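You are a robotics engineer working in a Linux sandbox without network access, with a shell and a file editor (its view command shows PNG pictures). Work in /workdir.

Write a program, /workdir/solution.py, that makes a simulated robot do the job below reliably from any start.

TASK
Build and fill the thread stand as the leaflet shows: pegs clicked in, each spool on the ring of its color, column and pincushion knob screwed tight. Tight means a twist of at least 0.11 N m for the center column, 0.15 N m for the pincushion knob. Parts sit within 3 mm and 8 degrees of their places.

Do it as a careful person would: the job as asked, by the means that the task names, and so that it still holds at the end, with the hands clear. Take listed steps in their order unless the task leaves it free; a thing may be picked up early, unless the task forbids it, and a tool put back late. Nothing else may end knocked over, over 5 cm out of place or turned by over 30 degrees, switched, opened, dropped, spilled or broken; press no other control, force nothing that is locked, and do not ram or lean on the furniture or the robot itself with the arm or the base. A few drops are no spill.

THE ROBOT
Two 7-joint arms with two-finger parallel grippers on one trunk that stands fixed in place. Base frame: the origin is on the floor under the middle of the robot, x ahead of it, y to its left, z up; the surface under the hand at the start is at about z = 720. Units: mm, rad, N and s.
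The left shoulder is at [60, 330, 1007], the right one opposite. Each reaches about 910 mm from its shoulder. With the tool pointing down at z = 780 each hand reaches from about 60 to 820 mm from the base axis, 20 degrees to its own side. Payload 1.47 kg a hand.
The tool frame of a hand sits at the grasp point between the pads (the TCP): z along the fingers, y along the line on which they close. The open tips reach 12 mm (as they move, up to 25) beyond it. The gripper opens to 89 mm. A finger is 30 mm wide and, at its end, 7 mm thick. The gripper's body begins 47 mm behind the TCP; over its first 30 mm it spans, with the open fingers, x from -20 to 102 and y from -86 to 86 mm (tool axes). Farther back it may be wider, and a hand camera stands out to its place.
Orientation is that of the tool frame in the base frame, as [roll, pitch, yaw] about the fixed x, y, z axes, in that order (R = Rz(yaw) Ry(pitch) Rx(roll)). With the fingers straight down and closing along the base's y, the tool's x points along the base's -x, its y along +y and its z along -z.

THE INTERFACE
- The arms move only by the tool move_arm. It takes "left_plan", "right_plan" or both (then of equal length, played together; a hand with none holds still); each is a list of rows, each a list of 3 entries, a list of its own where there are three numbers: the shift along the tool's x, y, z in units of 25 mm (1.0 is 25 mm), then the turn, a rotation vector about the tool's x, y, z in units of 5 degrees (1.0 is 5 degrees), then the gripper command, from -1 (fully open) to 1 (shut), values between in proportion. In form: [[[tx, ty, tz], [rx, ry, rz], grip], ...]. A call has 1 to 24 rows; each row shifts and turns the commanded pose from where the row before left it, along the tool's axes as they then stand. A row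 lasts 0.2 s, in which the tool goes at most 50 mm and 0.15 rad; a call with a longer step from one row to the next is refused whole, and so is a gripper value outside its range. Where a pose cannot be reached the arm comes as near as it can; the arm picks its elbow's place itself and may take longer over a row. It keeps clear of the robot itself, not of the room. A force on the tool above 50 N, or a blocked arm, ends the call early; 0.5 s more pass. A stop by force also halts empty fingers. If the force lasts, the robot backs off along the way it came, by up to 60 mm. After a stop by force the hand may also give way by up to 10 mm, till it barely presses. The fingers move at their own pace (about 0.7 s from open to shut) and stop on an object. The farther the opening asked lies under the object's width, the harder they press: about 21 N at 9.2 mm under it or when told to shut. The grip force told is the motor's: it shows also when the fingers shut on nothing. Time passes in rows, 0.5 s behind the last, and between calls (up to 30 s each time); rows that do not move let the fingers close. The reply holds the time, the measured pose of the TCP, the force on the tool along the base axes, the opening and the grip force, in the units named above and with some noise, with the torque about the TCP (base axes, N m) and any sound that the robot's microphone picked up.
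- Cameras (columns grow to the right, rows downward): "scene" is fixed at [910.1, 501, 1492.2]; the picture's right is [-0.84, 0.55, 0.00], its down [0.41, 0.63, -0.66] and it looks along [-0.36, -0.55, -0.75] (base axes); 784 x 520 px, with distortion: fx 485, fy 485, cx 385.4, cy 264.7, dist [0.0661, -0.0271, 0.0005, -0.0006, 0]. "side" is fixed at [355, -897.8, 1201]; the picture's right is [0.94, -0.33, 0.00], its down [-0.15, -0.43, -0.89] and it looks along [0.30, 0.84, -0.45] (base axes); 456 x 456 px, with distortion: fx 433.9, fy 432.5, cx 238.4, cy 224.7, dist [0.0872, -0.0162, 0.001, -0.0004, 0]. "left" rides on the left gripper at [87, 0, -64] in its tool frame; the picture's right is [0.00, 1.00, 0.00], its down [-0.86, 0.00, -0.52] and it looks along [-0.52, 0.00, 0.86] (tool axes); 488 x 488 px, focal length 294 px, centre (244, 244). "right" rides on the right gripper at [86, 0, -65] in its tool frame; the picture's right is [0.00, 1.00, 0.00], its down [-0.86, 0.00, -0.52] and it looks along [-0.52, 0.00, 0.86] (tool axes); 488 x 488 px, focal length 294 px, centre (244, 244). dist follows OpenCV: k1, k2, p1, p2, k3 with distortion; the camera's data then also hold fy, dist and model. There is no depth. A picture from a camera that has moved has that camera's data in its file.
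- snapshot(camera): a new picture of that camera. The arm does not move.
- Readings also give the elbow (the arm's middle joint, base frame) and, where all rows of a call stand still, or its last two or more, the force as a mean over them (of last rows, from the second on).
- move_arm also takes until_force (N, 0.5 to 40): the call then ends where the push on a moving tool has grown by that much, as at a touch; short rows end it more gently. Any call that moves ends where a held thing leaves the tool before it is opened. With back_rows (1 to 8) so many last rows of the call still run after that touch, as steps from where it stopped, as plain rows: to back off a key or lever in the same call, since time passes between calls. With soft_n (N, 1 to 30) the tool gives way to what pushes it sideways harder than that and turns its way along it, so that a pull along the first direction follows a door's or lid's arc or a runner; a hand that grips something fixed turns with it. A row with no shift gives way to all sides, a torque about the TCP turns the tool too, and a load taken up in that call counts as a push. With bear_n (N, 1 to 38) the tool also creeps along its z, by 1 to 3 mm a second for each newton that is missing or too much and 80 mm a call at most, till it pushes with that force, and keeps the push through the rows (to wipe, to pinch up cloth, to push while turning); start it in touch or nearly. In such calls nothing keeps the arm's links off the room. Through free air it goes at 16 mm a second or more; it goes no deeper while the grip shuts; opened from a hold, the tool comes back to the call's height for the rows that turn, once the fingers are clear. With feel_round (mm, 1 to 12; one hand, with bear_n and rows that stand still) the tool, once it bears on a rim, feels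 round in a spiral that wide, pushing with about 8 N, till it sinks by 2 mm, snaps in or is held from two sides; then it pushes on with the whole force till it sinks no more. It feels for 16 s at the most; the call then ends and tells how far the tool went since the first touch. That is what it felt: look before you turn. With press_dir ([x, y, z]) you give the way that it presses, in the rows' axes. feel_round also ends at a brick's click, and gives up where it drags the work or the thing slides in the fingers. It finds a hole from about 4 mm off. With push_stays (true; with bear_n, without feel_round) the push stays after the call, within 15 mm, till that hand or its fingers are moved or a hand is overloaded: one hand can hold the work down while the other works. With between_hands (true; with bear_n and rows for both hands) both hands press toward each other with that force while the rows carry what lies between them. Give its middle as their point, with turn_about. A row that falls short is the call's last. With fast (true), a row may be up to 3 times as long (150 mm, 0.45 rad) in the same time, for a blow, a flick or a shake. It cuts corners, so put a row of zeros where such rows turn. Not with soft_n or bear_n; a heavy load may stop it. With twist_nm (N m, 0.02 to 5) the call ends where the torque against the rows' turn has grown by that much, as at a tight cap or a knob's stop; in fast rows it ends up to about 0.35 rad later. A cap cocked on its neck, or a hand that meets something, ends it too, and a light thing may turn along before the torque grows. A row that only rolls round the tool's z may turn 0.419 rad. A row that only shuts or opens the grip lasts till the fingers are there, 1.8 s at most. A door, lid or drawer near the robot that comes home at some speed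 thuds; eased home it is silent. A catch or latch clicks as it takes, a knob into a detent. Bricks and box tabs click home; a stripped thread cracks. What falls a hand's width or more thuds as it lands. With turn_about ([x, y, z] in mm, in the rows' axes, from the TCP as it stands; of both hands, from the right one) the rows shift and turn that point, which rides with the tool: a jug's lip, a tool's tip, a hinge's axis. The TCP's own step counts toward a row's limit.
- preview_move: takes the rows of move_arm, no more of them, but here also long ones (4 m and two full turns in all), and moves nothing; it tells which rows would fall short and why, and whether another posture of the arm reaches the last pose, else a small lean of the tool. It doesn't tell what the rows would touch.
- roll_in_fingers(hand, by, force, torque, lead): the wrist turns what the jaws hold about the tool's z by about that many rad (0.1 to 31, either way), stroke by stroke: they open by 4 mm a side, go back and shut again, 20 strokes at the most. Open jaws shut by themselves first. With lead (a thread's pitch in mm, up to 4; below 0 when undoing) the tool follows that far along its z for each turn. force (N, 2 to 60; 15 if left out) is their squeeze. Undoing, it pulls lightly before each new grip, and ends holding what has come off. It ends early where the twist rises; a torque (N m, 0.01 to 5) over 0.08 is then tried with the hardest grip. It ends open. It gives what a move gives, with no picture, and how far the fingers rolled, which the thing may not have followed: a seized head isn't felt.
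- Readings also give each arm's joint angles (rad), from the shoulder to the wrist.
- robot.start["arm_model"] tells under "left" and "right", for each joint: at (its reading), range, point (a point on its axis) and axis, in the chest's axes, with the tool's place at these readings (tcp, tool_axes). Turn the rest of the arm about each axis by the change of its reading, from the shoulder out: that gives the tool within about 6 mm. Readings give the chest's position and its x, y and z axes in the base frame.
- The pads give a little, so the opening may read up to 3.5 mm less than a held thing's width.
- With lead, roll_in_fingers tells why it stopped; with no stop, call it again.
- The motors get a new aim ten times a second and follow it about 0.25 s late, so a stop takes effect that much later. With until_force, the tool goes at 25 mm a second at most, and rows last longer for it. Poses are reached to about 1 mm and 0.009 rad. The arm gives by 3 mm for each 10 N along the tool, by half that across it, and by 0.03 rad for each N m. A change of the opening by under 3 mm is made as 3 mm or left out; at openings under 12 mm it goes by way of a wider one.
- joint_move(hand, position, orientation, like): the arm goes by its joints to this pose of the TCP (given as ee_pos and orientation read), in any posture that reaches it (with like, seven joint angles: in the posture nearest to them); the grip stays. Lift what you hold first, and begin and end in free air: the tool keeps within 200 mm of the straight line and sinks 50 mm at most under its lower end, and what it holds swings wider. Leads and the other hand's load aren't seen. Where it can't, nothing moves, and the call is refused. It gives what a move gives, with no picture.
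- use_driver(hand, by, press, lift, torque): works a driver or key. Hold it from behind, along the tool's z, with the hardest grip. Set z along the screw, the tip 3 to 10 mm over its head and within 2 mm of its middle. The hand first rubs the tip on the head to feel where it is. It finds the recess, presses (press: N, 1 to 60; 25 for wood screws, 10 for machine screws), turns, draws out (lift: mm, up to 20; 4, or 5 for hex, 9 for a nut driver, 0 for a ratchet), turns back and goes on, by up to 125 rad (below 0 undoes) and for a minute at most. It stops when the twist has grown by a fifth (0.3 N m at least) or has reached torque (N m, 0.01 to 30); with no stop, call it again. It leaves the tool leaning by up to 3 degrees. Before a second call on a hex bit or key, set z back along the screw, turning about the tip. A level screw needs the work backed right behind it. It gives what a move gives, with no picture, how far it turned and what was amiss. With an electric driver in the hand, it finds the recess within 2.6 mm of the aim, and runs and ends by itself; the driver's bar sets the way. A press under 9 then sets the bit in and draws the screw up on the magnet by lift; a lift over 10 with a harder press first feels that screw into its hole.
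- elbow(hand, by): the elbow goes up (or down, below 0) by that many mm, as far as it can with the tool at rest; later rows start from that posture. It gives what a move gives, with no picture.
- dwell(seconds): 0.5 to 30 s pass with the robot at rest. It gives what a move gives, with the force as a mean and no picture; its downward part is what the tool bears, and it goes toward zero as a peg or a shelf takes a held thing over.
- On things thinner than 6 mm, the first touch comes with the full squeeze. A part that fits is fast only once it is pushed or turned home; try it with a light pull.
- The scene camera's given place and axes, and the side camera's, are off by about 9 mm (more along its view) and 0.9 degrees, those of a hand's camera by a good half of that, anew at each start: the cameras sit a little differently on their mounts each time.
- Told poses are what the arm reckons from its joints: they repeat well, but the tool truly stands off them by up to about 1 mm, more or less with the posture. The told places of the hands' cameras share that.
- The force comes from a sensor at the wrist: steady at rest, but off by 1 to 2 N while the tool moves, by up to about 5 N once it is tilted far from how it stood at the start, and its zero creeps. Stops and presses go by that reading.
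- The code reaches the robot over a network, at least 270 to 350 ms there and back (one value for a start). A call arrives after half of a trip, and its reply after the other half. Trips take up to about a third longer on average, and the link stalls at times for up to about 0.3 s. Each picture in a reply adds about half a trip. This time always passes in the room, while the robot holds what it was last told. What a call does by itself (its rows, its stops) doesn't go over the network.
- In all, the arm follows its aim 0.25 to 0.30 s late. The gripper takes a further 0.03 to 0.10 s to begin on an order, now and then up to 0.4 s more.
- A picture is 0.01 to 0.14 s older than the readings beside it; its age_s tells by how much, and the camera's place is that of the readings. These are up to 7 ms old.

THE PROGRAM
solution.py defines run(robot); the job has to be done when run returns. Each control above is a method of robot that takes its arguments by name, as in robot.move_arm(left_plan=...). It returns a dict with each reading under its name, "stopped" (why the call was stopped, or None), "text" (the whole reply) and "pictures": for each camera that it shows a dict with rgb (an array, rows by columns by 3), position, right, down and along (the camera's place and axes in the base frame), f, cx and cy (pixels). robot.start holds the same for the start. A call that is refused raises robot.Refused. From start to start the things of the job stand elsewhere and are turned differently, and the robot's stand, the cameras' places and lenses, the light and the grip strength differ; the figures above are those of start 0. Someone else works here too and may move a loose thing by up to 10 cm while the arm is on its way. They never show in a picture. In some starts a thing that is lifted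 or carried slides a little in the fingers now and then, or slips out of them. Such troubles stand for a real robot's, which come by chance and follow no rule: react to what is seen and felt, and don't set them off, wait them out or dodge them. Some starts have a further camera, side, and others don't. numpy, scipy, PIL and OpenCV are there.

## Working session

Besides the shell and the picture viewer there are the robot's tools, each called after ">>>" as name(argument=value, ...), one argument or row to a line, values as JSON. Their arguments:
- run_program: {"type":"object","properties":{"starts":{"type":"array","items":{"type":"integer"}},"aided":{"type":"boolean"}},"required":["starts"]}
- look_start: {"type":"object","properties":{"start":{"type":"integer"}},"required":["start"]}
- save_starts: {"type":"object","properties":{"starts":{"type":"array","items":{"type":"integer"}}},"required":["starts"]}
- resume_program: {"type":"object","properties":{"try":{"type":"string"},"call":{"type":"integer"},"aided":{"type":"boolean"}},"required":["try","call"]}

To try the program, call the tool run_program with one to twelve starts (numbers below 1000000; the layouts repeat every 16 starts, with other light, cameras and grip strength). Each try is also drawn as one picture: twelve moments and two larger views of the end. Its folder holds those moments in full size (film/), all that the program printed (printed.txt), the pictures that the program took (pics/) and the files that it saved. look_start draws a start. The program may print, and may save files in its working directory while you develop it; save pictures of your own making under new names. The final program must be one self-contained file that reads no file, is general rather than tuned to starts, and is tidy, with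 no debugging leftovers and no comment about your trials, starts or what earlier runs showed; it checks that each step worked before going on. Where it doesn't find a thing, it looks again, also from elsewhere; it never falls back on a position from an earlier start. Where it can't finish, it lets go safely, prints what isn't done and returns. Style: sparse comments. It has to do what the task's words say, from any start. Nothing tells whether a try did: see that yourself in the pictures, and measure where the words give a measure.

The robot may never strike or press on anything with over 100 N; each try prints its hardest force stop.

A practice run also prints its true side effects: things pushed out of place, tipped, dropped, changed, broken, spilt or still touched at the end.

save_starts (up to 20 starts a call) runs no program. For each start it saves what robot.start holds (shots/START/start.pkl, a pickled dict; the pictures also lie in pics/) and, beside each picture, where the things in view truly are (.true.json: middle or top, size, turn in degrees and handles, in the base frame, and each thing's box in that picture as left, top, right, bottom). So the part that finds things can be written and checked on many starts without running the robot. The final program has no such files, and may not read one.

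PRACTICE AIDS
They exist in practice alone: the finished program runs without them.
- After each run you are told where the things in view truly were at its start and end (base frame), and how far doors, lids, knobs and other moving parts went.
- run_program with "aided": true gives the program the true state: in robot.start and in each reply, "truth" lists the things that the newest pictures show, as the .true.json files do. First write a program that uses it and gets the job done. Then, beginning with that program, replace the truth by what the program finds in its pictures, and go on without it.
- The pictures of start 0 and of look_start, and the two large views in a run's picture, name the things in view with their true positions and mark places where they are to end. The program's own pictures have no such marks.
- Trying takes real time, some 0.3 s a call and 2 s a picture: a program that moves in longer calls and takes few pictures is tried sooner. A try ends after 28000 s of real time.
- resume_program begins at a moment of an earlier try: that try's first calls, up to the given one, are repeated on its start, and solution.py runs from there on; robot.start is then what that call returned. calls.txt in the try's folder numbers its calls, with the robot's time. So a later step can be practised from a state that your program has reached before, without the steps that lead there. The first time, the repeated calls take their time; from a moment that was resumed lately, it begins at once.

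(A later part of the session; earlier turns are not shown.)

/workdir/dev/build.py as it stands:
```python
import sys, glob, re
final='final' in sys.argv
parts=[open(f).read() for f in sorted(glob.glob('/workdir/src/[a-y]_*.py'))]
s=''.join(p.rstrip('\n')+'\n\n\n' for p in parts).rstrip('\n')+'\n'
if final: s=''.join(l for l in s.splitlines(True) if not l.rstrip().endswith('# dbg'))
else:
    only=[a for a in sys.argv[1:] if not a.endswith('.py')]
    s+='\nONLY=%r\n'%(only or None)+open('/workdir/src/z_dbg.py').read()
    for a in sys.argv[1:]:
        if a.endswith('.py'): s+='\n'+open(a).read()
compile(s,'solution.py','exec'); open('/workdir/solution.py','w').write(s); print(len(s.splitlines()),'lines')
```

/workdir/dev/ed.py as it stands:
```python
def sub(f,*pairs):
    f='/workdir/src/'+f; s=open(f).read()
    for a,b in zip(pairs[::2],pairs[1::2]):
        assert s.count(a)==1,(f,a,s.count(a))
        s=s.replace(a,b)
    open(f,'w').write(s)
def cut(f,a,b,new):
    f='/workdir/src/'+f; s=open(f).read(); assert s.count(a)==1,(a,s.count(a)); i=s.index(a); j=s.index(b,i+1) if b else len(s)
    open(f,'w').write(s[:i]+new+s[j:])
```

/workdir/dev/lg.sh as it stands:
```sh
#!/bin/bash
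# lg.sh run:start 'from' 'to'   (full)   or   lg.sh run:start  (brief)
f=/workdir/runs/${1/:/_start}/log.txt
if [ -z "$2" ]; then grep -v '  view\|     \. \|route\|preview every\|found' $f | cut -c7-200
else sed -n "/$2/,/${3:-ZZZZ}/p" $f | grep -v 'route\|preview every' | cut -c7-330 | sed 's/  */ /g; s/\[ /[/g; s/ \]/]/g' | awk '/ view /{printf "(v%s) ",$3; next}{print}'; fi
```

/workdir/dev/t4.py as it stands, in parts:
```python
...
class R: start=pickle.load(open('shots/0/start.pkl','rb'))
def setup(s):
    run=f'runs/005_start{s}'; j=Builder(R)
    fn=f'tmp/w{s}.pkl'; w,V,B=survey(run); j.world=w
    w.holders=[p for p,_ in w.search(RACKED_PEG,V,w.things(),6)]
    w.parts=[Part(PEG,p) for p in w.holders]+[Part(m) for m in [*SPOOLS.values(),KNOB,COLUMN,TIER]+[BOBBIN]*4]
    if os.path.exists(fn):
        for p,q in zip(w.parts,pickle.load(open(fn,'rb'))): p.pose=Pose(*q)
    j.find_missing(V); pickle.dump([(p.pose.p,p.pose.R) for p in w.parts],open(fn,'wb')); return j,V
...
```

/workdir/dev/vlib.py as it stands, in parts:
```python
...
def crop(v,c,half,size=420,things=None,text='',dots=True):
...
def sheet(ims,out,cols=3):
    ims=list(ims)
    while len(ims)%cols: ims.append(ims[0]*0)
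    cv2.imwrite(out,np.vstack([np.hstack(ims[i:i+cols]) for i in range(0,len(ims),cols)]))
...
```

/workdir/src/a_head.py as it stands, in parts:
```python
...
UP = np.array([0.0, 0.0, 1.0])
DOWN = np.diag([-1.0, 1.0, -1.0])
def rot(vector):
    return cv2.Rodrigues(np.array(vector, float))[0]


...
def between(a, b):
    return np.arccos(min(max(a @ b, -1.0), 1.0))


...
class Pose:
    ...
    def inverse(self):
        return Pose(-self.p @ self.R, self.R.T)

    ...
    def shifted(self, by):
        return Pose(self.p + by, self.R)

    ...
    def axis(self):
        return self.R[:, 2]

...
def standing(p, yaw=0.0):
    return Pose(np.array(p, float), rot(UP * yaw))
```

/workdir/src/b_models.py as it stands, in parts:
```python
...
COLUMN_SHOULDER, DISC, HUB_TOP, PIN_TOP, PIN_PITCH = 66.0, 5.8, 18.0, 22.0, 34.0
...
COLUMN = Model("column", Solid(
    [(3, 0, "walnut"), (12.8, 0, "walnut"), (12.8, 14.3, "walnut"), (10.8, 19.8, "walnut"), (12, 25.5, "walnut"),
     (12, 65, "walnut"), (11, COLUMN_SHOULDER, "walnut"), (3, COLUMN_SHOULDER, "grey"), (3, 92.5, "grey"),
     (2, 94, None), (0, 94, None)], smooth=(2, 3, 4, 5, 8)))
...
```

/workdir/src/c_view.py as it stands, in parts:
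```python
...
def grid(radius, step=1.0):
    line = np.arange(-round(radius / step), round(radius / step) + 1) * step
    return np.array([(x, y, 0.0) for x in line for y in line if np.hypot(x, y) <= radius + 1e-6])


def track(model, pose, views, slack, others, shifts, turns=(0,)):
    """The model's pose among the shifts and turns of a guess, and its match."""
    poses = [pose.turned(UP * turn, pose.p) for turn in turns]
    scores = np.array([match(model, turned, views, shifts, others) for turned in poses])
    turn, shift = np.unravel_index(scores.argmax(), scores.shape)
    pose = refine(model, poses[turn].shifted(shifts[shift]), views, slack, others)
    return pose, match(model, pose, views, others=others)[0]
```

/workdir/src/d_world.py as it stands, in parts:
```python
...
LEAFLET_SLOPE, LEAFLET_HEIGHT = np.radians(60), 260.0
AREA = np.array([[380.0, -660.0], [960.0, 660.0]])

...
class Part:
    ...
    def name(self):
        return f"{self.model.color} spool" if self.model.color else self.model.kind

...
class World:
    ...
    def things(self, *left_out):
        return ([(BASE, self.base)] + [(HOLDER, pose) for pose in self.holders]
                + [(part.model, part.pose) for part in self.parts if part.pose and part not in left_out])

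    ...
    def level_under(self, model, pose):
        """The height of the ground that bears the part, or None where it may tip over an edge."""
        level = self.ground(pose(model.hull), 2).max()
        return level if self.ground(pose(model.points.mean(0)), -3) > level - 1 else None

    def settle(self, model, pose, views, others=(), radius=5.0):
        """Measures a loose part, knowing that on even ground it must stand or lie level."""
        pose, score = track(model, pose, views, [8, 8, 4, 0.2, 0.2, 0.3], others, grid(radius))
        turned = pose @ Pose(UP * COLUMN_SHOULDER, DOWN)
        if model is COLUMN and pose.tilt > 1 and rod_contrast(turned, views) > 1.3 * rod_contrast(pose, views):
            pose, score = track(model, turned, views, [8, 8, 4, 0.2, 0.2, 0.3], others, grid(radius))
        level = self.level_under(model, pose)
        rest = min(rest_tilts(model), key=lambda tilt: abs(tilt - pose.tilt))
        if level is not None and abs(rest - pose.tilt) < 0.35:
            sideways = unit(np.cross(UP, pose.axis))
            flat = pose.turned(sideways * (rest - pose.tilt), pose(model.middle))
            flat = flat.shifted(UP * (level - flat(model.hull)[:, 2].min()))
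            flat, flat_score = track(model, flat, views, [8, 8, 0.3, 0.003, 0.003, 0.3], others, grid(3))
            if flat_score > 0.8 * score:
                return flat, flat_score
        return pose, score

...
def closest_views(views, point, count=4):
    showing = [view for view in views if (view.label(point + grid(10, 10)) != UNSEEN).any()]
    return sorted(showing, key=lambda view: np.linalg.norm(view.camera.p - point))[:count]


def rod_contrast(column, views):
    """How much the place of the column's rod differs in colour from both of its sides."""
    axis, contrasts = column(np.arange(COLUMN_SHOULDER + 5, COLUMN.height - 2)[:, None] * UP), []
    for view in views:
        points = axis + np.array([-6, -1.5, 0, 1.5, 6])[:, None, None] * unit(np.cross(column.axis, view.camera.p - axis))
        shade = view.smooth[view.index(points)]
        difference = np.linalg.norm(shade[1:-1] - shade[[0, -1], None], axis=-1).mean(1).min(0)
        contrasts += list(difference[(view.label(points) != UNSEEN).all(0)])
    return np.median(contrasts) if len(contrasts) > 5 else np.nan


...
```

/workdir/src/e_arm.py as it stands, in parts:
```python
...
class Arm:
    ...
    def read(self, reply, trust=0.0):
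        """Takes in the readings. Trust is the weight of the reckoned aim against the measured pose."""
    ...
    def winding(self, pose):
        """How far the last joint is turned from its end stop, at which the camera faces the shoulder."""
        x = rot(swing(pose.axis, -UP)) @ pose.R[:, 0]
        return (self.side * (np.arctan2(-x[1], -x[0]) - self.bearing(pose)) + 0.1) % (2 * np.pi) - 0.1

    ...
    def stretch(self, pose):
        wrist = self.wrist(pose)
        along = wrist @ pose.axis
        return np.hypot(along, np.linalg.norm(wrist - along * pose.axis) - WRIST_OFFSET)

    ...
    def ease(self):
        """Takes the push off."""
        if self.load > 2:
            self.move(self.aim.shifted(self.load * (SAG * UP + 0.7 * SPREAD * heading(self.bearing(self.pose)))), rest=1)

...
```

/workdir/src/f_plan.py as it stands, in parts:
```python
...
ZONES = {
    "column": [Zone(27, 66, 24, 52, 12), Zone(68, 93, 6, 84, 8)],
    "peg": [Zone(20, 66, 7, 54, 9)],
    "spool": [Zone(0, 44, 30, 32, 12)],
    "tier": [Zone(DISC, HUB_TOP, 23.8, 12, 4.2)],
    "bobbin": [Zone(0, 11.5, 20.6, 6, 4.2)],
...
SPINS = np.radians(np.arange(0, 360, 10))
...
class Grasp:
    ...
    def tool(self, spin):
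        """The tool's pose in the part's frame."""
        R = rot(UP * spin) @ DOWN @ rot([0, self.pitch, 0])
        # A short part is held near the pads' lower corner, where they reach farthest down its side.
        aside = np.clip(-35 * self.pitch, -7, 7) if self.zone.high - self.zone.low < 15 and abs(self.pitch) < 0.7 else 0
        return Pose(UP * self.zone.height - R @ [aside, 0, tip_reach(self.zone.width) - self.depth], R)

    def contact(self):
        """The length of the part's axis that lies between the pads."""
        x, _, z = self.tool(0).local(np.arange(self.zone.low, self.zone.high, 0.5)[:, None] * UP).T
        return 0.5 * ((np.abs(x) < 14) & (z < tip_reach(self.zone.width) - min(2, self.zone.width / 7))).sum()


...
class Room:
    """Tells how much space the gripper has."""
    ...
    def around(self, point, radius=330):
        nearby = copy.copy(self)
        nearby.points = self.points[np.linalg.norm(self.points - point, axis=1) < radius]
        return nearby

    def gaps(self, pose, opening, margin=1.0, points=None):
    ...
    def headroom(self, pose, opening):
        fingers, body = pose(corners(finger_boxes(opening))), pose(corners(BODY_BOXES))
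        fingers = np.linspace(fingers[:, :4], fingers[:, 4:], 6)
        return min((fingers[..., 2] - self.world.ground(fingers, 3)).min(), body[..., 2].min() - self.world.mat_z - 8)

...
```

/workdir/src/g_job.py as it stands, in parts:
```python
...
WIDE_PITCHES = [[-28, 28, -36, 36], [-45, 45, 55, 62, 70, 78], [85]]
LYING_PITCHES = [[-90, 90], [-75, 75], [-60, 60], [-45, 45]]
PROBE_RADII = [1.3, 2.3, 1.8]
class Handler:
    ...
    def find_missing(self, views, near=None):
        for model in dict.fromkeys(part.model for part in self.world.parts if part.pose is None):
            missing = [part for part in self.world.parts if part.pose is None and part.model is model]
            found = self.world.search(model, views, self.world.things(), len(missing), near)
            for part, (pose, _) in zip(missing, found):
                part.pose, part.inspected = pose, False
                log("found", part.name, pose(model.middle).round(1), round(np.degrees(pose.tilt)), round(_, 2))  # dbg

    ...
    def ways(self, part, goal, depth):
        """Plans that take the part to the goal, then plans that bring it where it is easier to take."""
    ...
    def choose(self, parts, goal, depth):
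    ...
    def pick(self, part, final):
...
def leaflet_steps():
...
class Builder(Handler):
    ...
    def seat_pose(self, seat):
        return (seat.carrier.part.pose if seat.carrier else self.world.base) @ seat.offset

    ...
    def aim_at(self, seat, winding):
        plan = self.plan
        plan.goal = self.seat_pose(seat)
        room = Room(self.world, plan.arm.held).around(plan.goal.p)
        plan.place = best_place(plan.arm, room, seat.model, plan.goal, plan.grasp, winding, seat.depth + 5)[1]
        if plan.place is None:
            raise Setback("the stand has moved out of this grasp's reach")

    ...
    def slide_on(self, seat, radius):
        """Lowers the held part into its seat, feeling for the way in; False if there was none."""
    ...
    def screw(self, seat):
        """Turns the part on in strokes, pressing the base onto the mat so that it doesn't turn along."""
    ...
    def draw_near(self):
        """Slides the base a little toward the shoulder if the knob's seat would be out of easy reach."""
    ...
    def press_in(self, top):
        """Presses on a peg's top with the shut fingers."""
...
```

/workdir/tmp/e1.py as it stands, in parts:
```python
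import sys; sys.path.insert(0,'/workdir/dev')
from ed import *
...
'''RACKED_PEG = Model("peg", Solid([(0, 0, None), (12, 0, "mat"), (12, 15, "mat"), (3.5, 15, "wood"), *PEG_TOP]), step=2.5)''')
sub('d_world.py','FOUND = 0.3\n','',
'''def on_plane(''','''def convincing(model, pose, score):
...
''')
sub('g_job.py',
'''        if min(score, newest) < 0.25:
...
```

```bash
cd /workdir; python3 - <<'E'
import sys; sys.path.insert(0,'/workdir/dev')
from ed import *
cut('d_world.py','''        pose, score = track(model, pose, views, [8, 8, 4''','''        level = self.level_under(model, pose)
''','''        pose, score = track(model, pose, views, LOOSE, others, grid(radius))
        if model is COLUMN and pose.tilt > 1:
            turned = track(model, pose @ Pose(UP * COLUMN_SHOULDER, DOWN), views, LOOSE, others, grid(3))
            if rod_contrast(turned[0], views) > 1.2 * rod_contrast(pose, views):
                pose, score = turned
''')
sub('d_world.py','AREA = np','LOOSE = [8, 8, 4, 0.2, 0.2, 0.3]\nAREA = np')
E
cat > dev/t12.py <<'E'
from t4 import *
for s in sys.argv[1:]:
    j,V=setup(s); w=j.world; col=[p for p in w.parts if p.model is COLUMN][0]; col.pose=None; j.find_missing(V)
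    pickle.dump([(p.pose.p,p.pose.R) for p in w.parts],open(f'tmp/w{s}.pkl','wb'))
    print(s,col.pose.p.round(1),col.pose.axis.round(2)); seat=leaflet_steps()[0]; t=time.time()
    for n,(plan,final) in enumerate(j.ways(col,j.seat_pose(seat),seat.depth)):
        a=plan.arm; print('  %s p%d w%d d%.1f c%.0f o%d t%d/%d goal tilt %.1f %.0fs'%(a.name[0],round(np.degrees(plan.grasp.pitch)),plan.grasp.zone.width,plan.grasp.depth,plan.grasp.contact(),plan.opening,np.degrees(between(plan.pick.axis,-UP)),np.degrees(between(plan.place.axis,-UP)),plan.goal.tilt,time.time()-t))
        if n>1: break
E
python3 dev/t12.py 1 5 12 15 4 7 8 11
```

```text
1 [ 816.2 -184.9  732.3] [-0.16 -0.99 -0.01]
  r p78 w24 d3.0 c18 o33 t17/78 goal tilt 0.0 1s
  r p70 w24 d1.5 c12 o33 t23/70 goal tilt 0.0 1s
  r p78 w6 d4.0 c23 o15 t17/78 goal tilt 0.0 1s
5 [848.8 -81.9 732. ] [ 0.26  0.96 -0.01]
12 [ 754.6 -269.4  741.1] [ 0.86 -0.49 -0.14]
15 [791.4 -57.3 739. ] [-0.64 -0.77 -0.01]
  r p-45 w24 d0.0 c11 o38 t45/45 goal tilt 0.0 1s
  l p85 w6 d2.0 c22 o12 t32/85 goal tilt 0.0 1s
  r p-90 w24 d6.0 c28 o38 t11/0 goal tilt 1.6 2s
4 [704.1  48.4 738.4] [ 0.7   0.71 -0.01]
  l p78 w24 d3.0 c18 o38 t17/78 goal tilt 0.0 1s
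  l p78 w6 d2.0 c14 o15 t25/78 goal tilt 0.0 1s
  l p85 w24 d4.5 c28 o38 t13/85 goal tilt 0.0 1s
7 [ 784.7 -121.8  739.3] [-0.93 -0.38 -0.01]
  r p-45 w24 d0.0 c11 o38 t45/45 goal tilt 0.0 1s
  r p-90 w24 d10.5 c28 o38 t2/0 goal tilt 1.6 1s
  r p-90 w6 d8.0 c23 o20 t2/0 goal tilt 1.6 1s
8 [706.7 -96.  739. ] [-0.65  0.76 -0.01]
  r p78 w24 d7.5 c28 o38 t12/78 goal tilt 0.0 2s
  r p70 w24 d4.5 c21 o38 t20/70 goal tilt 0.0 2s
  l p-45 w24 d0.0 c11 o38 t45/45 goal tilt 0.0 2s
11 [799.2  17.4 733. ] [-0.65 -0.76  0.06]
  r p-75 w24 d1.5 c12 o30 t16/15 goal tilt 1.6 1s
  r p-60 w24 d1.5 c13 o33 t26/30 goal tilt 1.6 2s
```

```bash
cd /workdir; cat > dev/t13.py <<'E'
from t4 import *
j,V=setup(5); w=j.world; col=[p for p in w.parts if p.model is COLUMN][0]; vs=closest_views(V,col.centre)
t,sc=track(COLUMN,col.pose@Pose(UP*66,DOWN),vs,LOOSE,w.things(col),grid(3)); print(rod_contrast(col.pose,vs),rod_contrast(t,vs),sc,t.p,t.axis)
from vlib import crop,sheet
sheet([crop(v,t([0,0,70]),40,300,things=[(COLUMN,t)],dots=d) for d in (True,False) for v in vs],'tmp/v.png',4)
j,V=setup(12); w=j.world; col=[p for p in w.parts if p.model is COLUMN][0]; arm=j.arms[0]; room=Room(w,col).around(col.centre)
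for pitch in (-90,-75,-60,-45,45,60,75,90):
  for depth in (9,6,3):
    g=Grasp(ZONES['column'][0],np.radians(pitch),depth); out=[]
    for spin in SPINS:
        p=col.pose@g.tool(spin)
        if p.axis[2]<-0.45 and abs(p.R[2,1])<0.3: out.append('s%d w%.1f h%.1f g%.0f'%(arm.stretch(p),arm.winding(p),room.headroom(p,24),room.gaps(p,33).min()))
    print(pitch,depth,g.contact(),out)
E
python3 dev/t13.py
```

```text
0.71023643 2.4032466 0.47055892470440214 [866.87710683 -19.04214951 731.73448494] [-0.3059085  -0.95205777  0.00244872]
-90 9 28.0 ['s721 w0.6 h-0.6 g18', 's696 w0.5 h2.6 g25', 's672 w0.5 h-0.6 g25']
-90 6 28.0 ['s722 w0.6 h2.3 g18', 's696 w0.5 h5.6 g25', 's673 w0.5 h2.3 g25']
-90 3 28.0 ['s723 w0.6 h5.2 g19', 's697 w0.5 h8.5 g25', 's673 w0.5 h5.2 g25']
-75 9 28.0 ['s781 w0.6 h-3.7 g19', 's757 w0.5 h-0.5 g25', 's735 w0.4 h-3.7 g25']
-75 6 28.0 ['s783 w0.6 h-1.0 g19', 's758 w0.5 h2.2 g25', 's736 w0.4 h-1.0 g25']
-75 3 17.5 ['s784 w0.6 h1.7 g19', 's760 w0.5 h5.0 g25', 's737 w0.4 h1.7 g25']
-60 9 27.5 ['s839 w0.5 h-5.8 g20', 's818 w0.5 h-2.7 g25', 's798 w0.4 h-5.8 g25']
-60 6 21.5 ['s841 w0.5 h-3.5 g21', 's820 w0.5 h-0.3 g25', 's800 w0.4 h-3.5 g25']
-60 3 15.5 ['s843 w0.5 h-1.2 g21', 's821 w0.5 h2.0 g25', 's801 w0.4 h-1.2 g25']
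-45 9 23.5 ['s892 w0.5 h-6.8 g25', 's874 w0.4 h-3.8 g25', 's858 w0.4 h-6.8 g25']
-45 6 19.5 ['s894 w0.5 h-5.1 g25', 's876 w0.4 h-2.0 g25', 's860 w0.4 h-5.1 g25']
-45 3 15.0 ['s896 w0.5 h-3.3 g25', 's879 w0.4 h-0.2 g25', 's862 w0.3 h-3.3 g25']
45 9 23.5 ['s892 w3.7 h-52.5 g25', 's874 w3.6 h-45.0 g25', 's858 w3.5 h-52.5 g25']
45 6 19.5 ['s894 w3.7 h-50.7 g25', 's876 w3.6 h-43.2 g25', 's860 w3.5 h-50.7 g25']
45 3 15.0 ['s896 w3.7 h-49.0 g25', 's879 w3.6 h-41.4 g25', 's862 w3.5 h-49.0 g25']
60 9 27.5 ['s839 w3.7 h-22.4 g22', 's818 w3.6 h-14.4 g25', 's798 w3.5 h-22.4 g25']
60 6 21.5 ['s841 w3.7 h-20.1 g23', 's820 w3.6 h-12.1 g25', 's800 w3.5 h-20.0 g25']
60 3 15.5 ['s843 w3.7 h-17.7 g23', 's821 w3.6 h-9.7 g25', 's801 w3.5 h-17.7 g25']
75 9 28.0 ['s781 w3.7 h-3.7 g19', 's757 w3.6 h-0.5 g25', 's735 w3.6 h-3.7 g25']
75 6 28.0 ['s783 w3.7 h-1.0 g19', 's758 w3.6 h2.2 g25', 's736 w3.6 h-1.0 g25']
75 3 17.5 ['s784 w3.7 h1.7 g19', 's760 w3.6 h5.0 g25', 's737 w3.6 h1.7 g25']
90 9 28.0 ['s721 w3.7 h-0.6 g18', 's696 w3.7 h2.6 g25', 's672 w3.6 h-0.6 g25']
90 6 28.0 ['s722 w3.7 h2.3 g18', 's696 w3.7 h5.6 g25', 's673 w3.6 h2.3 g25']
90 3 28.0 ['s723 w3.7 h5.2 g19', 's697 w3.7 h8.5 g25', 's673 w3.6 h5.2 g25']
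```

View /workdir/tmp/v.png

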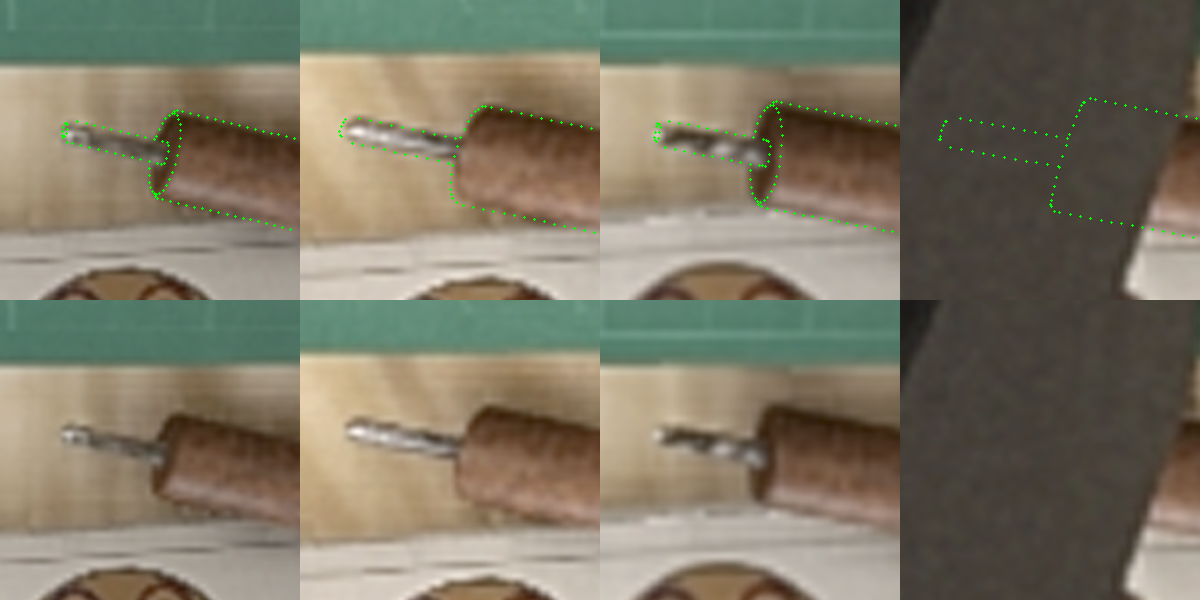

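```bash
cd /workdir; python3 - <<'E'
import sys; sys.path.insert(0,'/workdir/dev')
from ed import *
cut('d_world.py','''    def settle(self''','''        level = self.level_under(model, pose)
''','''    def settle(self, model, pose, views, others=(), radius=5.0):
        """Measures a loose part. A lying column is tried both ways round, as its rod is hard to make out."""
        fits = [self.fit_at_rest(model, pose, views, others, radius)]
        if model is COLUMN and pose.tilt > 1:
            fits.append(self.fit_at_rest(model, fits[0][0] @ Pose(UP * COLUMN_SHOULDER, DOWN), views, others, 5))
            fits = [(pose, score * np.clip(rod_contrast(pose, views) / 2, 0.3, 1)) for pose, score in fits]
        return max(fits, key=lambda hit: hit[1])

    def fit_at_rest(self, model, pose, views, others, radius):
        """On even ground a part must stand or lie level."""
        pose, score = track(model, pose, views, [8, 8, 4, 0.2, 0.2, 0.3], others, grid(radius))
''')
sub('d_world.py','LOOSE = [8, 8, 4, 0.2, 0.2, 0.3]\n','','if len(contrasts) > 5 else np.nan','if len(contrasts) > 5 else 1.6')
sub('g_job.py','LYING_PITCHES = [[-90, 90], [-75, 75], [-60, 60], [-45, 45]]','LYING_PITCHES = [[-90, 90], [-78, 78, -102, 102], [-65, 65, -115, 115], [-50, 50, -130, 130]]')
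E
python3 dev/t12.py 1 5 12 15 4 7 8 11
```

```text
1 [ 816.3 -185.   732.2] [-0.16 -0.99 -0.01]
  r p62 w24 d1.5 c12 o33 t29/62 goal tilt 0.0 1s
  r p70 w24 d3.0 c16 o33 t21/70 goal tilt 0.0 1s
  r p78 w24 d6.0 c28 o33 t14/78 goal tilt 0.0 1s
5 [866.7 -18.9 732. ] [-0.29 -0.96 -0.01]
  r p85 w6 d2.0 c22 o15 t30/85 goal tilt 0.0 1s
  r p-90 w6 d3.0 c23 o15 t30/0 goal tilt 1.6 1s
  r p-78 w6 d1.0 c10 o12 t32/12 goal tilt 1.6 1s
12 [ 754.6 -269.4  741.1] [ 0.86 -0.49 -0.14]
  r p-102 w24 d7.5 c28 o33 t10/11 goal tilt 1.6 1s
  r p102 w24 d7.5 c28 o33 t10/11 goal tilt 1.6 1s
  r p102 w6 d2.0 c20 o15 t20/11 goal tilt 1.6 1s
15 [791.4 -57.3 739. ] [-0.64 -0.77 -0.01]
  r p-45 w24 d0.0 c11 o38 t45/45 goal tilt 0.0 1s
  l p85 w6 d2.0 c22 o12 t32/85 goal tilt 0.0 1s
  r p-90 w24 d6.0 c28 o38 t11/0 goal tilt 1.6 1s
4 [704.1  48.4 738.4] [ 0.7   0.71 -0.01]
  l p78 w24 d3.0 c18 o38 t17/78 goal tilt 0.0 1s
  l p78 w6 d2.0 c14 o15 t25/78 goal tilt 0.0 1s
  l p85 w24 d4.5 c28 o38 t13/85 goal tilt 0.0 1s
7 [ 784.7 -121.8  739.3] [-0.93 -0.38 -0.01]
  r p-45 w24 d0.0 c11 o38 t45/45 goal tilt 0.0 1s
  r p-90 w24 d10.5 c28 o38 t2/0 goal tilt 1.6 1s
  r p-90 w6 d8.0 c23 o20 t2/0 goal tilt 1.6 1s
8 [706.7 -96.  739. ] [-0.65  0.76 -0.01]
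  r p78 w24 d7.5 c28 o38 t12/78 goal tilt 0.0 2s
  r p70 w24 d4.5 c21 o38 t20/70 goal tilt 0.0 2s
  l p-45 w24 d0.0 c11 o38 t45/45 goal tilt 0.0 2s
11 [799.2  17.4 733. ] [-0.65 -0.76  0.06]
  r p-78 w24 d3.0 c18 o30 t14/12 goal tilt 1.6 1s
  r p-65 w24 d3.0 c16 o33 t21/25 goal tilt 1.6 2s
```

```bash
cd /workdir; cat > dev/t14.py <<'E'
from t4 import *
dev_peek=lambda *a:None
class Mock:
    start=R.start; Refused=KeyError
    def __init__(s,pose,floor): s.cmd=pose; s.floor=floor; s.turn=0; s.w=24; s.calls=0; s.rows=0
    def move_arm(s,right_plan=None,until_force=None,twist_nm=None):
        stop=None; s.calls+=1
        assert 1<=len(right_plan)<=24
        for sh,tu,g in right_plan:
            s.rows+=1; r=np.radians(np.array(tu)*5); assert np.linalg.norm(r)<(0.419 if np.abs(sh).max()<1e-6 and np.abs(r[:2]).max()<1e-6 else 0.15),(sh,r)
            s.cmd=s.cmd@Pose(np.array(sh)*25,rot(r)); s.w=max((1-g)/2*89,24)
            if s.w<=24: s.turn+=r[2]
            if until_force and s.cmd.p[2]<s.floor(s.cmd.p): s.cmd.p[2]=s.floor(s.cmd.p); stop='touch'; break
            if twist_nm and s.turn>25: stop='twist'; break
        p=s.cmd.p.copy(); f=max(s.floor(p)-p[2],0)*(s.w<=24); p[2]+=f
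        a=job.arms[0]; q7=a.winding(s.cmd)-3
        return {'right_ee_pos':p,'right_orientation':Rotation.from_matrix(s.cmd.R).as_euler('xyz'),'right_gripper_width':s.w,'right_joint angles':[0]*6+[q7],'right_ft_force':[0,0,f/0.9],'right_wrist_torque':[0,0,max(s.turn-25,0)*0.45*(s.w<=24)],'stopped':stop,'text':''}
job,V=setup(4); seat=leaflet_steps()[0]; arm=job.arms[0]; col=[p for p in job.world.parts if p.model is COLUMN][0]
col.pose=standing([520,-100,726]); col.inspected=True
job.arms=[arm]; job.choose([col],job.seat_pose(seat),seat.depth); plan=job.plan
arm.held=col; arm.hold=plan.pick.inverse()@col.pose; job.aim_at(seat,3-1.7); print(arm.winding(plan.place))
z=plan.place.p[2]; hole=plan.place.p[:2]+[1.2,-0.6]
m=Mock(plan.place.shifted(21*UP),lambda p:z+(4.3-min(m.turn,26)/6.28 if np.linalg.norm(p[:2]-hole)<0.9 or m.turn else 12)); arm.robot=m; arm.opening=0
arm.read(m.move_arm([[[0,0,0],[0,0,0],1]]))
log=print
print(job.slide_on(seat,1.3),m.calls); job.screw(seat); print(m.turn,m.calls,m.rows,arm.pose.p-plan.place.p); arm.ease(); job.draw_near(); job.press_in(arm.pose.p-30*UP)
E
python3 dev/t14.py
```

```text
1.223387108972953
True 3Traceback (most recent call last):
  File "/workdir/dev/t14.py", line 26, in <module>
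    print(job.slide_on(seat,1.3),m.calls); job.screw(seat); print(m.turn,m.calls,m.rows,arm.pose.p-plan.place.p); arm.ease(); job.draw_near(); job.press_in(arm.pose.p-30*UP)
                                           ~~~~~~~~~^^^^^^
  File "/workdir/src/g_job.py", line 467, in screw
    dev_peek(self, seat)  # dbg
    ^^^^^^^^
NameError: name 'dev_peek' is not defined
```

```bash
cd /workdir; sed -i 's/^dev_peek=.*/import t4; t4.dev_peek=lambda *a:None/; s/^log=print/t4.log=print/; s/or m.turn else/or m.turn>0.1 else/' dev/t14.py; python3 dev/t14.py
```

```text
1.223387108972953
probe [-0.9 -0.3] 3.5 4.5
probe [1.3 0. ] -4.2 0.0
at [1.3 0.  4.3] 0.0
True 7
twist 0.2 5.9
25.440306122448987 60 323 [-0.9325814  -0.34090549  0.24899584]
```

```bash
cd /workdir; python3 dev/build.py; free -m | head -2
```

```text
1793 lines
               total        used        free      shared  buff/cache   available
Mem:            3984         330        3493          13         384        3654
```

>>> run_program(
  starts=[17,21,28,23,26,22],
)

```text
start 17: the program ran to its end; ended at 976 s after 544 calls; force stops 0; side effects: none; picture: runs/009_start17/film.png
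truly, at the start (base frame, mm): red wooden spool middle [498.0, -309.0, 748.0], turned 119.0 degrees; orange wooden spool middle [480.0, 169.0, 748.0], turned -145.0 degrees; yellow wooden spool middle [559.0, 378.0, 748.0], turned 81.0 degrees; green wooden spool middle [614.0, -421.0, 748.0], turned 78.0 degrees; blue wooden spool middle [703.0, -338.0, 748.0], turned -71.0 degrees; purple wooden spool middle [604.0, 159.0, 748.0], turned 51.0 degrees; bobbin tier middle [859.0, 288.0, 731.0], turned 163.0 degrees; wound bobbin middle [468.0, 277.0, 729.0], turned -44.0 degrees; wound bobbin middle [535.0, 300.0, 732.0], turned -144.0 degrees; wound bobbin middle [637.0, -360.0, 732.0], turned -102.0 degrees; wound bobbin middle [606.0, -316.0, 732.0], turned -87.0 degrees; center column middle [809.0, -233.0, 732.0], turned 168.0 degrees; spool peg middle [550.0, 135.0, 759.0], turned 180.0 degrees; spool peg middle [550.0, -165.0, 759.0], turned 180.0 degrees; spool peg middle [550.0, 185.0, 759.0], turned 180.0 degrees; spool peg middle [550.0, -215.0, 759.0], turned 180.0 degrees
truly, at the end (base frame, mm): red wooden spool middle [590.0, 20.0, 764.0], turned 167.0 degrees; orange wooden spool middle [646.0, 48.0, 764.0], turned 23.0 degrees; yellow wooden spool middle [696.0, 14.0, 764.0], turned 158.0 degrees; green wooden spool middle [614.0, -421.0, 748.0], turned 78.0 degrees; blue wooden spool middle [672.0, -139.0, 748.0], turned -168.0 degrees; purple wooden spool middle [586.0, -43.0, 764.0], turned -71.0 degrees; bobbin tier middle [859.0, 288.0, 731.0], turned 163.0 degrees; wound bobbin middle [467.0, 277.0, 729.0], turned -44.0 degrees; wound bobbin middle [535.0, 300.0, 732.0], turned -144.0 degrees; wound bobbin middle [637.0, -360.0, 732.0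], turned -102.0 degrees; wound bobbin middle [606.0, -316.0, 732.0], turned -87.0 degrees; center column middle [641.0, -14.0, 789.0], turned -38.0 degrees; spool peg middle [697.0, 14.0, 763.0], turned -103.0 degrees; spool peg middle [586.0, -43.0, 763.0], turned -86.0 degrees; spool peg middle [645.0, 48.0, 763.0], turned -33.0 degrees; spool peg middle [622.0, -52.0, 745.0], turned 35.0 degrees
blue spool: the blue spool isn't in its place
blue spool: the blue spool wasn't where it had been seen
blue spool: the blue spool isn't in its place
blue spool: the blue spool wasn't where it had been seen
blue spool: the blue spool isn't in its place
blue spool: the blue spool wasn't where it had been seen
blue spool: the blue spool isn't in its place
blue spool: the blue spool lay otherwise than it had seemed
blue spool: the blue spool lay otherwise than it had seemed
blue spool: the blue spool lay otherwise than it had seemed
blue spool: the blue spool lay otherwise than it had seemed
blue spool: the blue spool lay otherwise than it had seemed
Stopped: it failed too often.
File "solution.py", line 1739, in fill
    raise Trouble("it failed too often")
<run_path>.Trouble: it failed too often

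Not done: blue spool, green spool, bobbin tier, bobbin 1, bobbin 2, bobbin 3, bobbin 4, pincushion knob

start 21: the program ran to its end; ended at 912 s after 477 calls; force stops 0; side effects: none; picture: runs/009_start21/film.png
truly, at the start (base frame, mm): red wooden spool middle [562.0, -345.0, 748.0], turned 80.0 degrees; orange wooden spool middle [537.0, 163.0, 748.0], turned 93.0 degrees; yellow wooden spool middle [735.0, 290.0, 748.0], turned -132.0 degrees; green wooden spool middle [511.0, -46.0, 745.0], turned 109.0 degrees; blue wooden spool middle [642.0, -306.0, 748.0], turned -98.0 degrees; purple wooden spool middle [679.0, 123.0, 748.0], turned 144.0 degrees; bobbin tier middle [765.0, 175.0, 737.0], turned -90.0 degrees; wound bobbin middle [560.0, 328.0, 732.0], turned 147.0 degrees; wound bobbin middle [605.0, 301.0, 732.0], turned 119.0 degrees; wound bobbin middle [731.0, -336.0, 732.0], turned 103.0 degrees; wound bobbin middle [711.0, -376.0, 732.0], turned -23.0 degrees; center column middle [853.0, -62.0, 732.0], turned 157.0 degrees; spool peg middle [600.0, 135.0, 759.0], turned 180.0 degrees; spool peg middle [600.0, -165.0, 759.0], turned 180.0 degrees; spool peg middle [600.0, 185.0, 759.0], turned 180.0 degrees; spool peg middle [600.0, -215.0, 759.0], turned 180.0 degrees
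truly, at the end (base frame, mm): red wooden spool middle [638.0, 15.0, 764.0], turned 137.0 degrees; orange wooden spool middle [695.0, 43.0, 764.0], turned -91.0 degrees; yellow wooden spool middle [747.0, 8.0, 764.0], turned -66.0 degrees; green wooden spool middle [796.0, -73.0, 748.0], turned -160.0 degrees; blue wooden spool middle [686.0, -82.0, 764.0], turned 49.0 degrees; purple wooden spool middle [634.0, -47.0, 764.0], turned -80.0 degrees; bobbin tier middle [765.0, 175.0, 737.0], turned -90.0 degrees; wound bobbin middle [731.0, -336.0, 732.0], turned 103.0 degrees; wound bobbin middle [711.0, -376.0, 732.0], turned -23.0 degrees; center column middle [690.0, -19.0, 789.0], turned -28.0 degrees; spool peg middle [746.0, 8.0, 763.0], turned -92.0 degrees; spool peg middle [634.0, -47.0, 763.0], turned -86.0 degrees; spool peg middle [695.0, 43.0, 763.0], turned -8.0 degrees; spool peg middle [686.0, -82.0, 763.0], turned 26.0 degrees; spool peg middle [638.0, 15.0, 763.0], turned 56.0 degrees; spool peg middle [741.0, -54.0, 763.0], turned 121.0 degrees
green spool: the green spool lay otherwise than it had seemed
green spool: the green spool isn't in its place
green spool: the green spool lay otherwise than it had seemed
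Stopped: there is no way to take the green spool.
ise Trouble(f"there is no way to take the {parts[0].name}")
<run_path>.Trouble: there is no way to take the green spool

Not done: green spool, bobbin tier, bobbin 1, bobbin 2, bobbin 3, bobbin 4, pincushion knob

start 28: the program ran to its end; ended at 1523 s after 879 calls; force stops 0; side effects: none; picture: runs/009_start28/film.png
truly, at the start (base frame, mm): red wooden spool middle [479.0, -238.0, 748.0], turned 131.0 degrees; orange wooden spool middle [594.0, -183.0, 748.0], turned 4.0 degrees; yellow wooden spool middle [651.0, 319.0, 748.0], turned 16.0 degrees; green wooden spool middle [641.0, -444.0, 748.0], turned 146.0 degrees; blue wooden spool middle [636.0, -337.0, 748.0], turned 167.0 degrees; purple wooden spool middle [440.0, 90.0, 735.0], turned -87.0 degrees; bobbin tier middle [681.0, 149.0, 737.0], turned 140.0 degrees; wound bobbin middle [558.0, 332.0, 732.0], turned 32.0 degrees; wound bobbin middle [736.0, 367.0, 732.0], turned -127.0 degrees; wound bobbin middle [696.0, -310.0, 732.0], turned 41.0 degrees; wound bobbin middle [588.0, -359.0, 732.0], turned 148.0 degrees; center column middle [795.0, -291.0, 734.0], turned 68.0 degrees; spool peg middle [550.0, 135.0, 759.0], turned 180.0 degrees; spool peg middle [550.0, -165.0, 759.0], turned 180.0 degrees; spool peg middle [550.0, 185.0, 759.0], turned 180.0 degrees; spool peg middle [550.0, -215.0, 759.0], turned 180.0 degrees
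truly, at the end (base frame, mm): red wooden spool middle [589.0, 21.0, 764.0], turned 170.0 degrees; orange wooden spool middle [644.0, 47.0, 764.0], turned 60.0 degrees; yellow wooden spool middle [696.0, 11.0, 764.0], turned 81.0 degrees; green wooden spool middle [691.0, -51.0, 764.0], turned 120.0 degrees; blue wooden spool middle [634.0, -77.0, 764.0], turned 92.0 degrees; purple wooden spool middle [582.0, -41.0, 764.0], turned 31.0 degrees; bobbin tier middle [639.0, -14.0, 820.0], turned 83.0 degrees; wound bobbin middle [665.0, 7.0, 821.0], turned -43.0 degrees; wound bobbin middle [618.0, 12.0, 821.0], turned -139.0 degrees; wound bobbin middle [612.0, -34.0, 821.0], turned 69.0 degrees; wound bobbin middle [660.0, -40.0, 821.0], turned -141.0 degrees; center column middle [639.0, -15.0, 789.0], turned 87.0 degrees; spool peg middle [696.0, 12.0, 763.0], turned -96.0 degrees; spool peg middle [583.0, -41.0, 763.0], turned -156.0 degrees; spool peg middle [645.0, 47.0, 763.0], turned -50.0 degrees; spool peg middle [634.0, -77.0, 763.0], turned -4.0 degrees
yellow spool: the left arm didn't get there
red spool: the red spool lay otherwise than it had seemed
red spool: the red spool lay otherwise than it had seemed
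pincushion knob: the knob lay otherwise than it had seemed
The thread stand is built and filled.

start 23: the program ran to its end; ended at 1301 s after 737 calls; force stops 0; side effects: none; picture: runs/009_start23/film.png
truly, at the start (base frame, mm): red wooden spool middle [550.0, -228.0, 748.0], turned -4.0 degrees; orange wooden spool middle [645.0, 183.0, 748.0], turned 168.0 degrees; yellow wooden spool middle [590.0, 348.0, 748.0], turned -93.0 degrees; green wooden spool middle [646.0, -380.0, 748.0], turned -162.0 degrees; blue wooden spool middle [740.0, -256.0, 748.0], turned -61.0 degrees; purple wooden spool middle [654.0, 247.0, 748.0], turned -54.0 degrees; bobbin tier middle [792.0, 240.0, 737.0], turned 93.0 degrees; wound bobbin middle [789.0, 343.0, 732.0], turned 8.0 degrees; wound bobbin middle [596.0, 414.0, 732.0], turned 98.0 degrees; wound bobbin middle [667.0, -314.0, 732.0], turned 158.0 degrees; wound bobbin middle [706.0, -314.0, 732.0], turned -19.0 degrees; center column middle [741.0, -140.0, 738.0], turned -157.0 degrees; spool peg middle [600.0, 185.0, 759.0], turned 180.0 degrees; spool peg middle [600.0, -115.0, 759.0], turned 180.0 degrees; spool peg middle [600.0, 235.0, 759.0], turned 180.0 degrees; spool peg middle [600.0, -165.0, 759.0], turned 180.0 degrees
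truly, at the end (base frame, mm): red wooden spool middle [641.0, 68.0, 764.0], turned 103.0 degrees; orange wooden spool middle [698.0, 95.0, 764.0], turned -127.0 degrees; yellow wooden spool middle [750.0, 59.0, 764.0], turned -38.0 degrees; green wooden spool middle [744.0, -2.0, 764.0], turned 138.0 degrees; blue wooden spool middle [688.0, -29.0, 764.0], turned -88.0 degrees; purple wooden spool middle [637.0, 5.0, 764.0], turned -39.0 degrees; bobbin tier middle [693.0, 33.0, 820.0], turned 88.0 degrees; wound bobbin middle [717.0, 55.0, 821.0], turned -10.0 degrees; wound bobbin middle [670.0, 58.0, 821.0], turned 66.0 degrees; wound bobbin middle [716.0, 8.0, 821.0], turned 91.0 degrees; wound bobbin middle [668.0, 9.0, 821.0], turned 9.0 degrees; center column middle [693.0, 32.0, 789.0], turned -76.0 degrees; spool peg middle [749.0, 59.0, 763.0], turned -167.0 degrees; spool peg middle [637.0, 5.0, 763.0], turned -94.0 degrees; spool peg middle [698.0, 94.0, 763.0], turned -35.0 degrees; spool peg middle [688.0, -29.0, 763.0], turned 42.0 degrees
blue spool: the right arm didn't get there
The thread stand is built and filled.

start 26: the program ran to its end; ended at 1182 s after 708 calls; force stops 0; side effects: none; picture: runs/009_start26/film.png
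truly, at the start (base frame, mm): red wooden spool middle [487.0, -45.0, 748.0], turned -179.0 degrees; orange wooden spool middle [609.0, 108.0, 748.0], turned 47.0 degrees; yellow wooden spool middle [743.0, 338.0, 748.0], turned 54.0 degrees; green wooden spool middle [633.0, -490.0, 735.0], turned 9.0 degrees; blue wooden spool middle [699.0, -294.0, 748.0], turned -13.0 degrees; purple wooden spool middle [461.0, 167.0, 745.0], turned 121.0 degrees; bobbin tier middle [662.0, 232.0, 737.0], turned -141.0 degrees; wound bobbin middle [537.0, 305.0, 732.0], turned -41.0 degrees; wound bobbin middle [628.0, 344.0, 732.0], turned -172.0 degrees; wound bobbin middle [588.0, -333.0, 732.0], turned -15.0 degrees; wound bobbin middle [648.0, -327.0, 732.0], turned -99.0 degrees; center column middle [764.0, -301.0, 737.0], turned -113.0 degrees; spool peg middle [550.0, 135.0, 759.0], turned 180.0 degrees; spool peg middle [550.0, -165.0, 759.0], turned 180.0 degrees; spool peg middle [550.0, 185.0, 759.0], turned 180.0 degrees; spool peg middle [550.0, -215.0, 759.0], turned 180.0 degrees
truly, at the end (base frame, mm): red wooden spool middle [593.0, 17.0, 764.0], turned -163.0 degrees; orange wooden spool middle [648.0, 46.0, 764.0], turned 53.0 degrees; yellow wooden spool middle [700.0, 11.0, 764.0], turned 91.0 degrees; green wooden spool middle [695.0, -52.0, 764.0], turned -48.0 degrees; blue wooden spool middle [639.0, -78.0, 764.0], turned -126.0 degrees; purple wooden spool middle [589.0, -44.0, 764.0], turned 78.0 degrees; bobbin tier middle [644.0, -17.0, 820.0], turned 175.0 degrees; wound bobbin middle [669.0, 5.0, 821.0], turned -94.0 degrees; wound bobbin middle [622.0, 8.0, 821.0], turned 178.0 degrees; wound bobbin middle [666.0, -43.0, 821.0], turned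 40.0 degrees; wound bobbin middle [619.0, -39.0, 821.0], turned -79.0 degrees; center column middle [644.0, -17.0, 789.0], turned 58.0 degrees; spool peg middle [700.0, 11.0, 763.0], turned -94.0 degrees; spool peg middle [588.0, -44.0, 763.0], turned -72.0 degrees; spool peg middle [648.0, 46.0, 763.0], turned -40.0 degrees; spool peg middle [639.0, -78.0, 763.0], turned 26.0 degrees
pincushion knob: the knob lay otherwise than it had seemed
pincushion knob: the knob lay otherwise than it had seemed
pincushion knob: the knob lay otherwise than it had seemed
pincushion knob: the knob lay otherwise than it had seemed
pincushion knob: the knob lay otherwise than it had seemed
pincushion knob: the knob lay otherwise than it had seemed
pincushion knob: the knob lay otherwise than it had seemed
pincushion knob: the knob lay otherwise than it had seemed
pincushion knob: the knob lay otherwise than it had seemed
pincushion knob: the knob lay otherwise than it had seemed
pincushion knob: the knob lay otherwise than it had seemed
pincushion knob: the knob lay otherwise than it had seemed
Stopped: it failed too often.
File "solution.py", line 1739, in fill
    raise Trouble("it failed too often")
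<run_path>.Trouble: it failed too often

Not done: pincushion knob

start 22: the program ran to its end; ended at 983 s after 548 calls; force stops 0; side effects: none; picture: runs/009_start22/film.png
truly, at the start (base frame, mm): red wooden spool middle [563.0, -409.0, 748.0], turned -84.0 degrees; orange wooden spool middle [497.0, -180.0, 748.0], turned 121.0 degrees; yellow wooden spool middle [732.0, 326.0, 748.0], turned -72.0 degrees; green wooden spool middle [634.0, -305.0, 748.0], turned -69.0 degrees; blue wooden spool middle [630.0, -365.0, 748.0], turned -90.0 degrees; purple wooden spool middle [603.0, 93.0, 748.0], turned -45.0 degrees; bobbin tier middle [715.0, 125.0, 737.0], turned -90.0 degrees; wound bobbin middle [740.0, 202.0, 732.0], turned -161.0 degrees; wound bobbin middle [489.0, 208.0, 732.0], turned -162.0 degrees; wound bobbin middle [703.0, -339.0, 732.0], turned -153.0 degrees; wound bobbin middle [663.0, -414.0, 732.0], turned 25.0 degrees; center column middle [761.0, -385.0, 738.0], turned -64.0 degrees; spool peg middle [550.0, 85.0, 759.0], turned 180.0 degrees; spool peg middle [550.0, -215.0, 759.0], turned 180.0 degrees; spool peg middle [550.0, 135.0, 759.0], turned 180.0 degrees; spool peg middle [550.0, -265.0, 759.0], turned 180.0 degrees
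truly, at the end (base frame, mm): red wooden spool middle [506.0, -82.0, 741.0], turned -39.0 degrees; orange wooden spool middle [643.0, -4.0, 764.0], turned 130.0 degrees; yellow wooden spool middle [696.0, -36.0, 764.0], turned -13.0 degrees; green wooden spool middle [634.0, -305.0, 748.0], turned -69.0 degrees; blue wooden spool middle [630.0, -365.0, 748.0], turned -90.0 degrees; purple wooden spool middle [603.0, 93.0, 748.0], turned -45.0 degrees; bobbin tier middle [715.0, 125.0, 737.0], turned -90.0 degrees; wound bobbin middle [740.0, 202.0, 732.0], turned -161.0 degrees; wound bobbin middle [489.0, 208.0, 732.0], turned -162.0 degrees; wound bobbin middle [703.0, -339.0, 732.0], turned -153.0 degrees; wound bobbin middle [663.0, -414.0, 732.0], turned 25.0 degrees; center column middle [642.0, -67.0, 789.0], turned -176.0 degrees; spool peg middle [696.0, -36.0, 763.0], turned 146.0 degrees; spool peg middle [587.0, -97.0, 763.0], turned -77.0 degrees; spool peg middle [643.0, -4.0, 763.0], turned -31.0 degrees; spool peg middle [641.0, -129.0, 763.0], turned 59.0 degrees
red spool: the red spool isn't in its place
red spool: the red spool wasn't where it had been seen
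red spool: the red spool isn't in its place
red spool: the red spool wasn't where it had been seen
red spool: the red spool isn't in its place
red spool: the red spool wasn't where it had been seen
red spool: the red spool isn't in its place
red spool: the red spool wasn't where it had been seen
red spool: the red spool isn't in its place
red spool: the red spool wasn't where it had been seen
red spool: the red spool isn't in its place
Stopped: it failed too often.
File "solution.py", line 1739, in fill
    raise Trouble("it failed too often")
<run_path>.Trouble: it failed too often

Not done: red spool, purple spool, blue spool, green spool, bobbin tier, bobbin 1, bobbin 2, bobbin 3, bobbin 4, pincushion knob
```

```bash
cd /workdir; for s in 17 22 21; do echo "#### $s"; dev/lg.sh 009:$s | sed 's/  */ /g; s/\[ /[/g; s/ \]/]/g' | sed -n '/===== peg at yellow/,/===== yellow spool/p' | grep 'probe\|pushed\|=====\|placed\|SETB' | cut -c1-60 | tr '\n' ';' | sed 's/=====/\n/g; s/ *[0-9]*\] probe//g'; echo; grep -c 'heard: snap' runs/009_start$s/log.txt; done
```

```text
#### 17
 295] 
 peg at yellow; [0.1 0.3] -0.5 0.1; 328] pushed [-0.4 0.1 4.1] 10.5 0; 345] 
 peg at orange; [-0.2 -0.2] -0.8 -0.3; 375] pushed [-0.6 0. 3.8] 11.2 0; 390] 
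 peg at red; [-0.4 -0.1] -0.9 4.0; 424] pushed [0.2 -0.1 4.2] 10.8 0; 438] 
 peg at purple; [0.5 -0.3] -0.8 0.0; 472] pushed [-0. -0.2 3.7] 11.2 0; 487] 
 peg at blue; [-0.5 0.5] -10.6 -0.4; 517] pushed [-0.3 -0.1 -5.8] 12.3 0; 529] placed peg at blue [0. -0.1 0.9] -0.0 0.65; 529] 
 peg at green; [0.2 0.1] -1.0 0.4; 559] pushed [-0.3 0.1 3.4] 10.9 0; 577] 
 yellow spool;
5
#### 22
 283] 
 peg at yellow; [-0.6 -0.5] -1.9 3.6; 316] pushed [0. 0.6 2.9] 10.1 0; 331] 
 peg at orange; [-0. -0.2] -0.5 -0.2; 364] pushed [-0.4 -0.1 4.1] 10.3 0; 379] 
 peg at red; [0. 0.1] -11.2 0.4; 410] pushed [-0.3 0.4 -11.1] 4.9 0; 424] placed peg at red [-0.2 -0.6 -1.7] -0.0 0.53; 424] 
 peg at purple; [0.7 -0.1] -1.6 0.0; 455] pushed [-0.1 -0.2 2.7] 10.1 0; 470] 
 peg at blue; [0.2 0.1] -1.6 0.1; 501] pushed [-0.3 -0.2 2.1] 11.6 0; 516] 
 peg at green; [0.5 0.1] -2.0 -0.5; 546] pushed [-1.2 -0.1 2.5] 10.2 0; 562] 
 yellow spool;
5
#### 21
 295] 
 peg at yellow; [0.6 -0.5] -0.9 0.1; 342] pushed [-0.8 0.2 3.8] 10.2 0; 357] 
 peg at orange; [-0. -0.1] 3.0 5.3; [1.7 0.2] 3.3 5.2; [-0. 1.5] -1.0 3.9; 403] pushed [-0.4 0.1 4.] 10.8 0; 419] 
 peg at red; [0.1 -0.4] -0.6 0.1; 450] pushed [-0.2 0.2 3.6] 11.0 0; 465] 
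 peg at purple; [0.6 0.3] -1.1 -0.2; 497] pushed [0.1 0. 2.7] 11.0 0; 511] 
 peg at blue; [-0.1 0.5] -1.6 0.1; 543] pushed [0. -0. 2.4] 11.3 0; 557] 
 peg at green; [-0. 0.3] -0.8 0.1; 591] pushed [-0.1 -0.1 3.2] 10.9 0; 607] 
 yellow spool;
6
```

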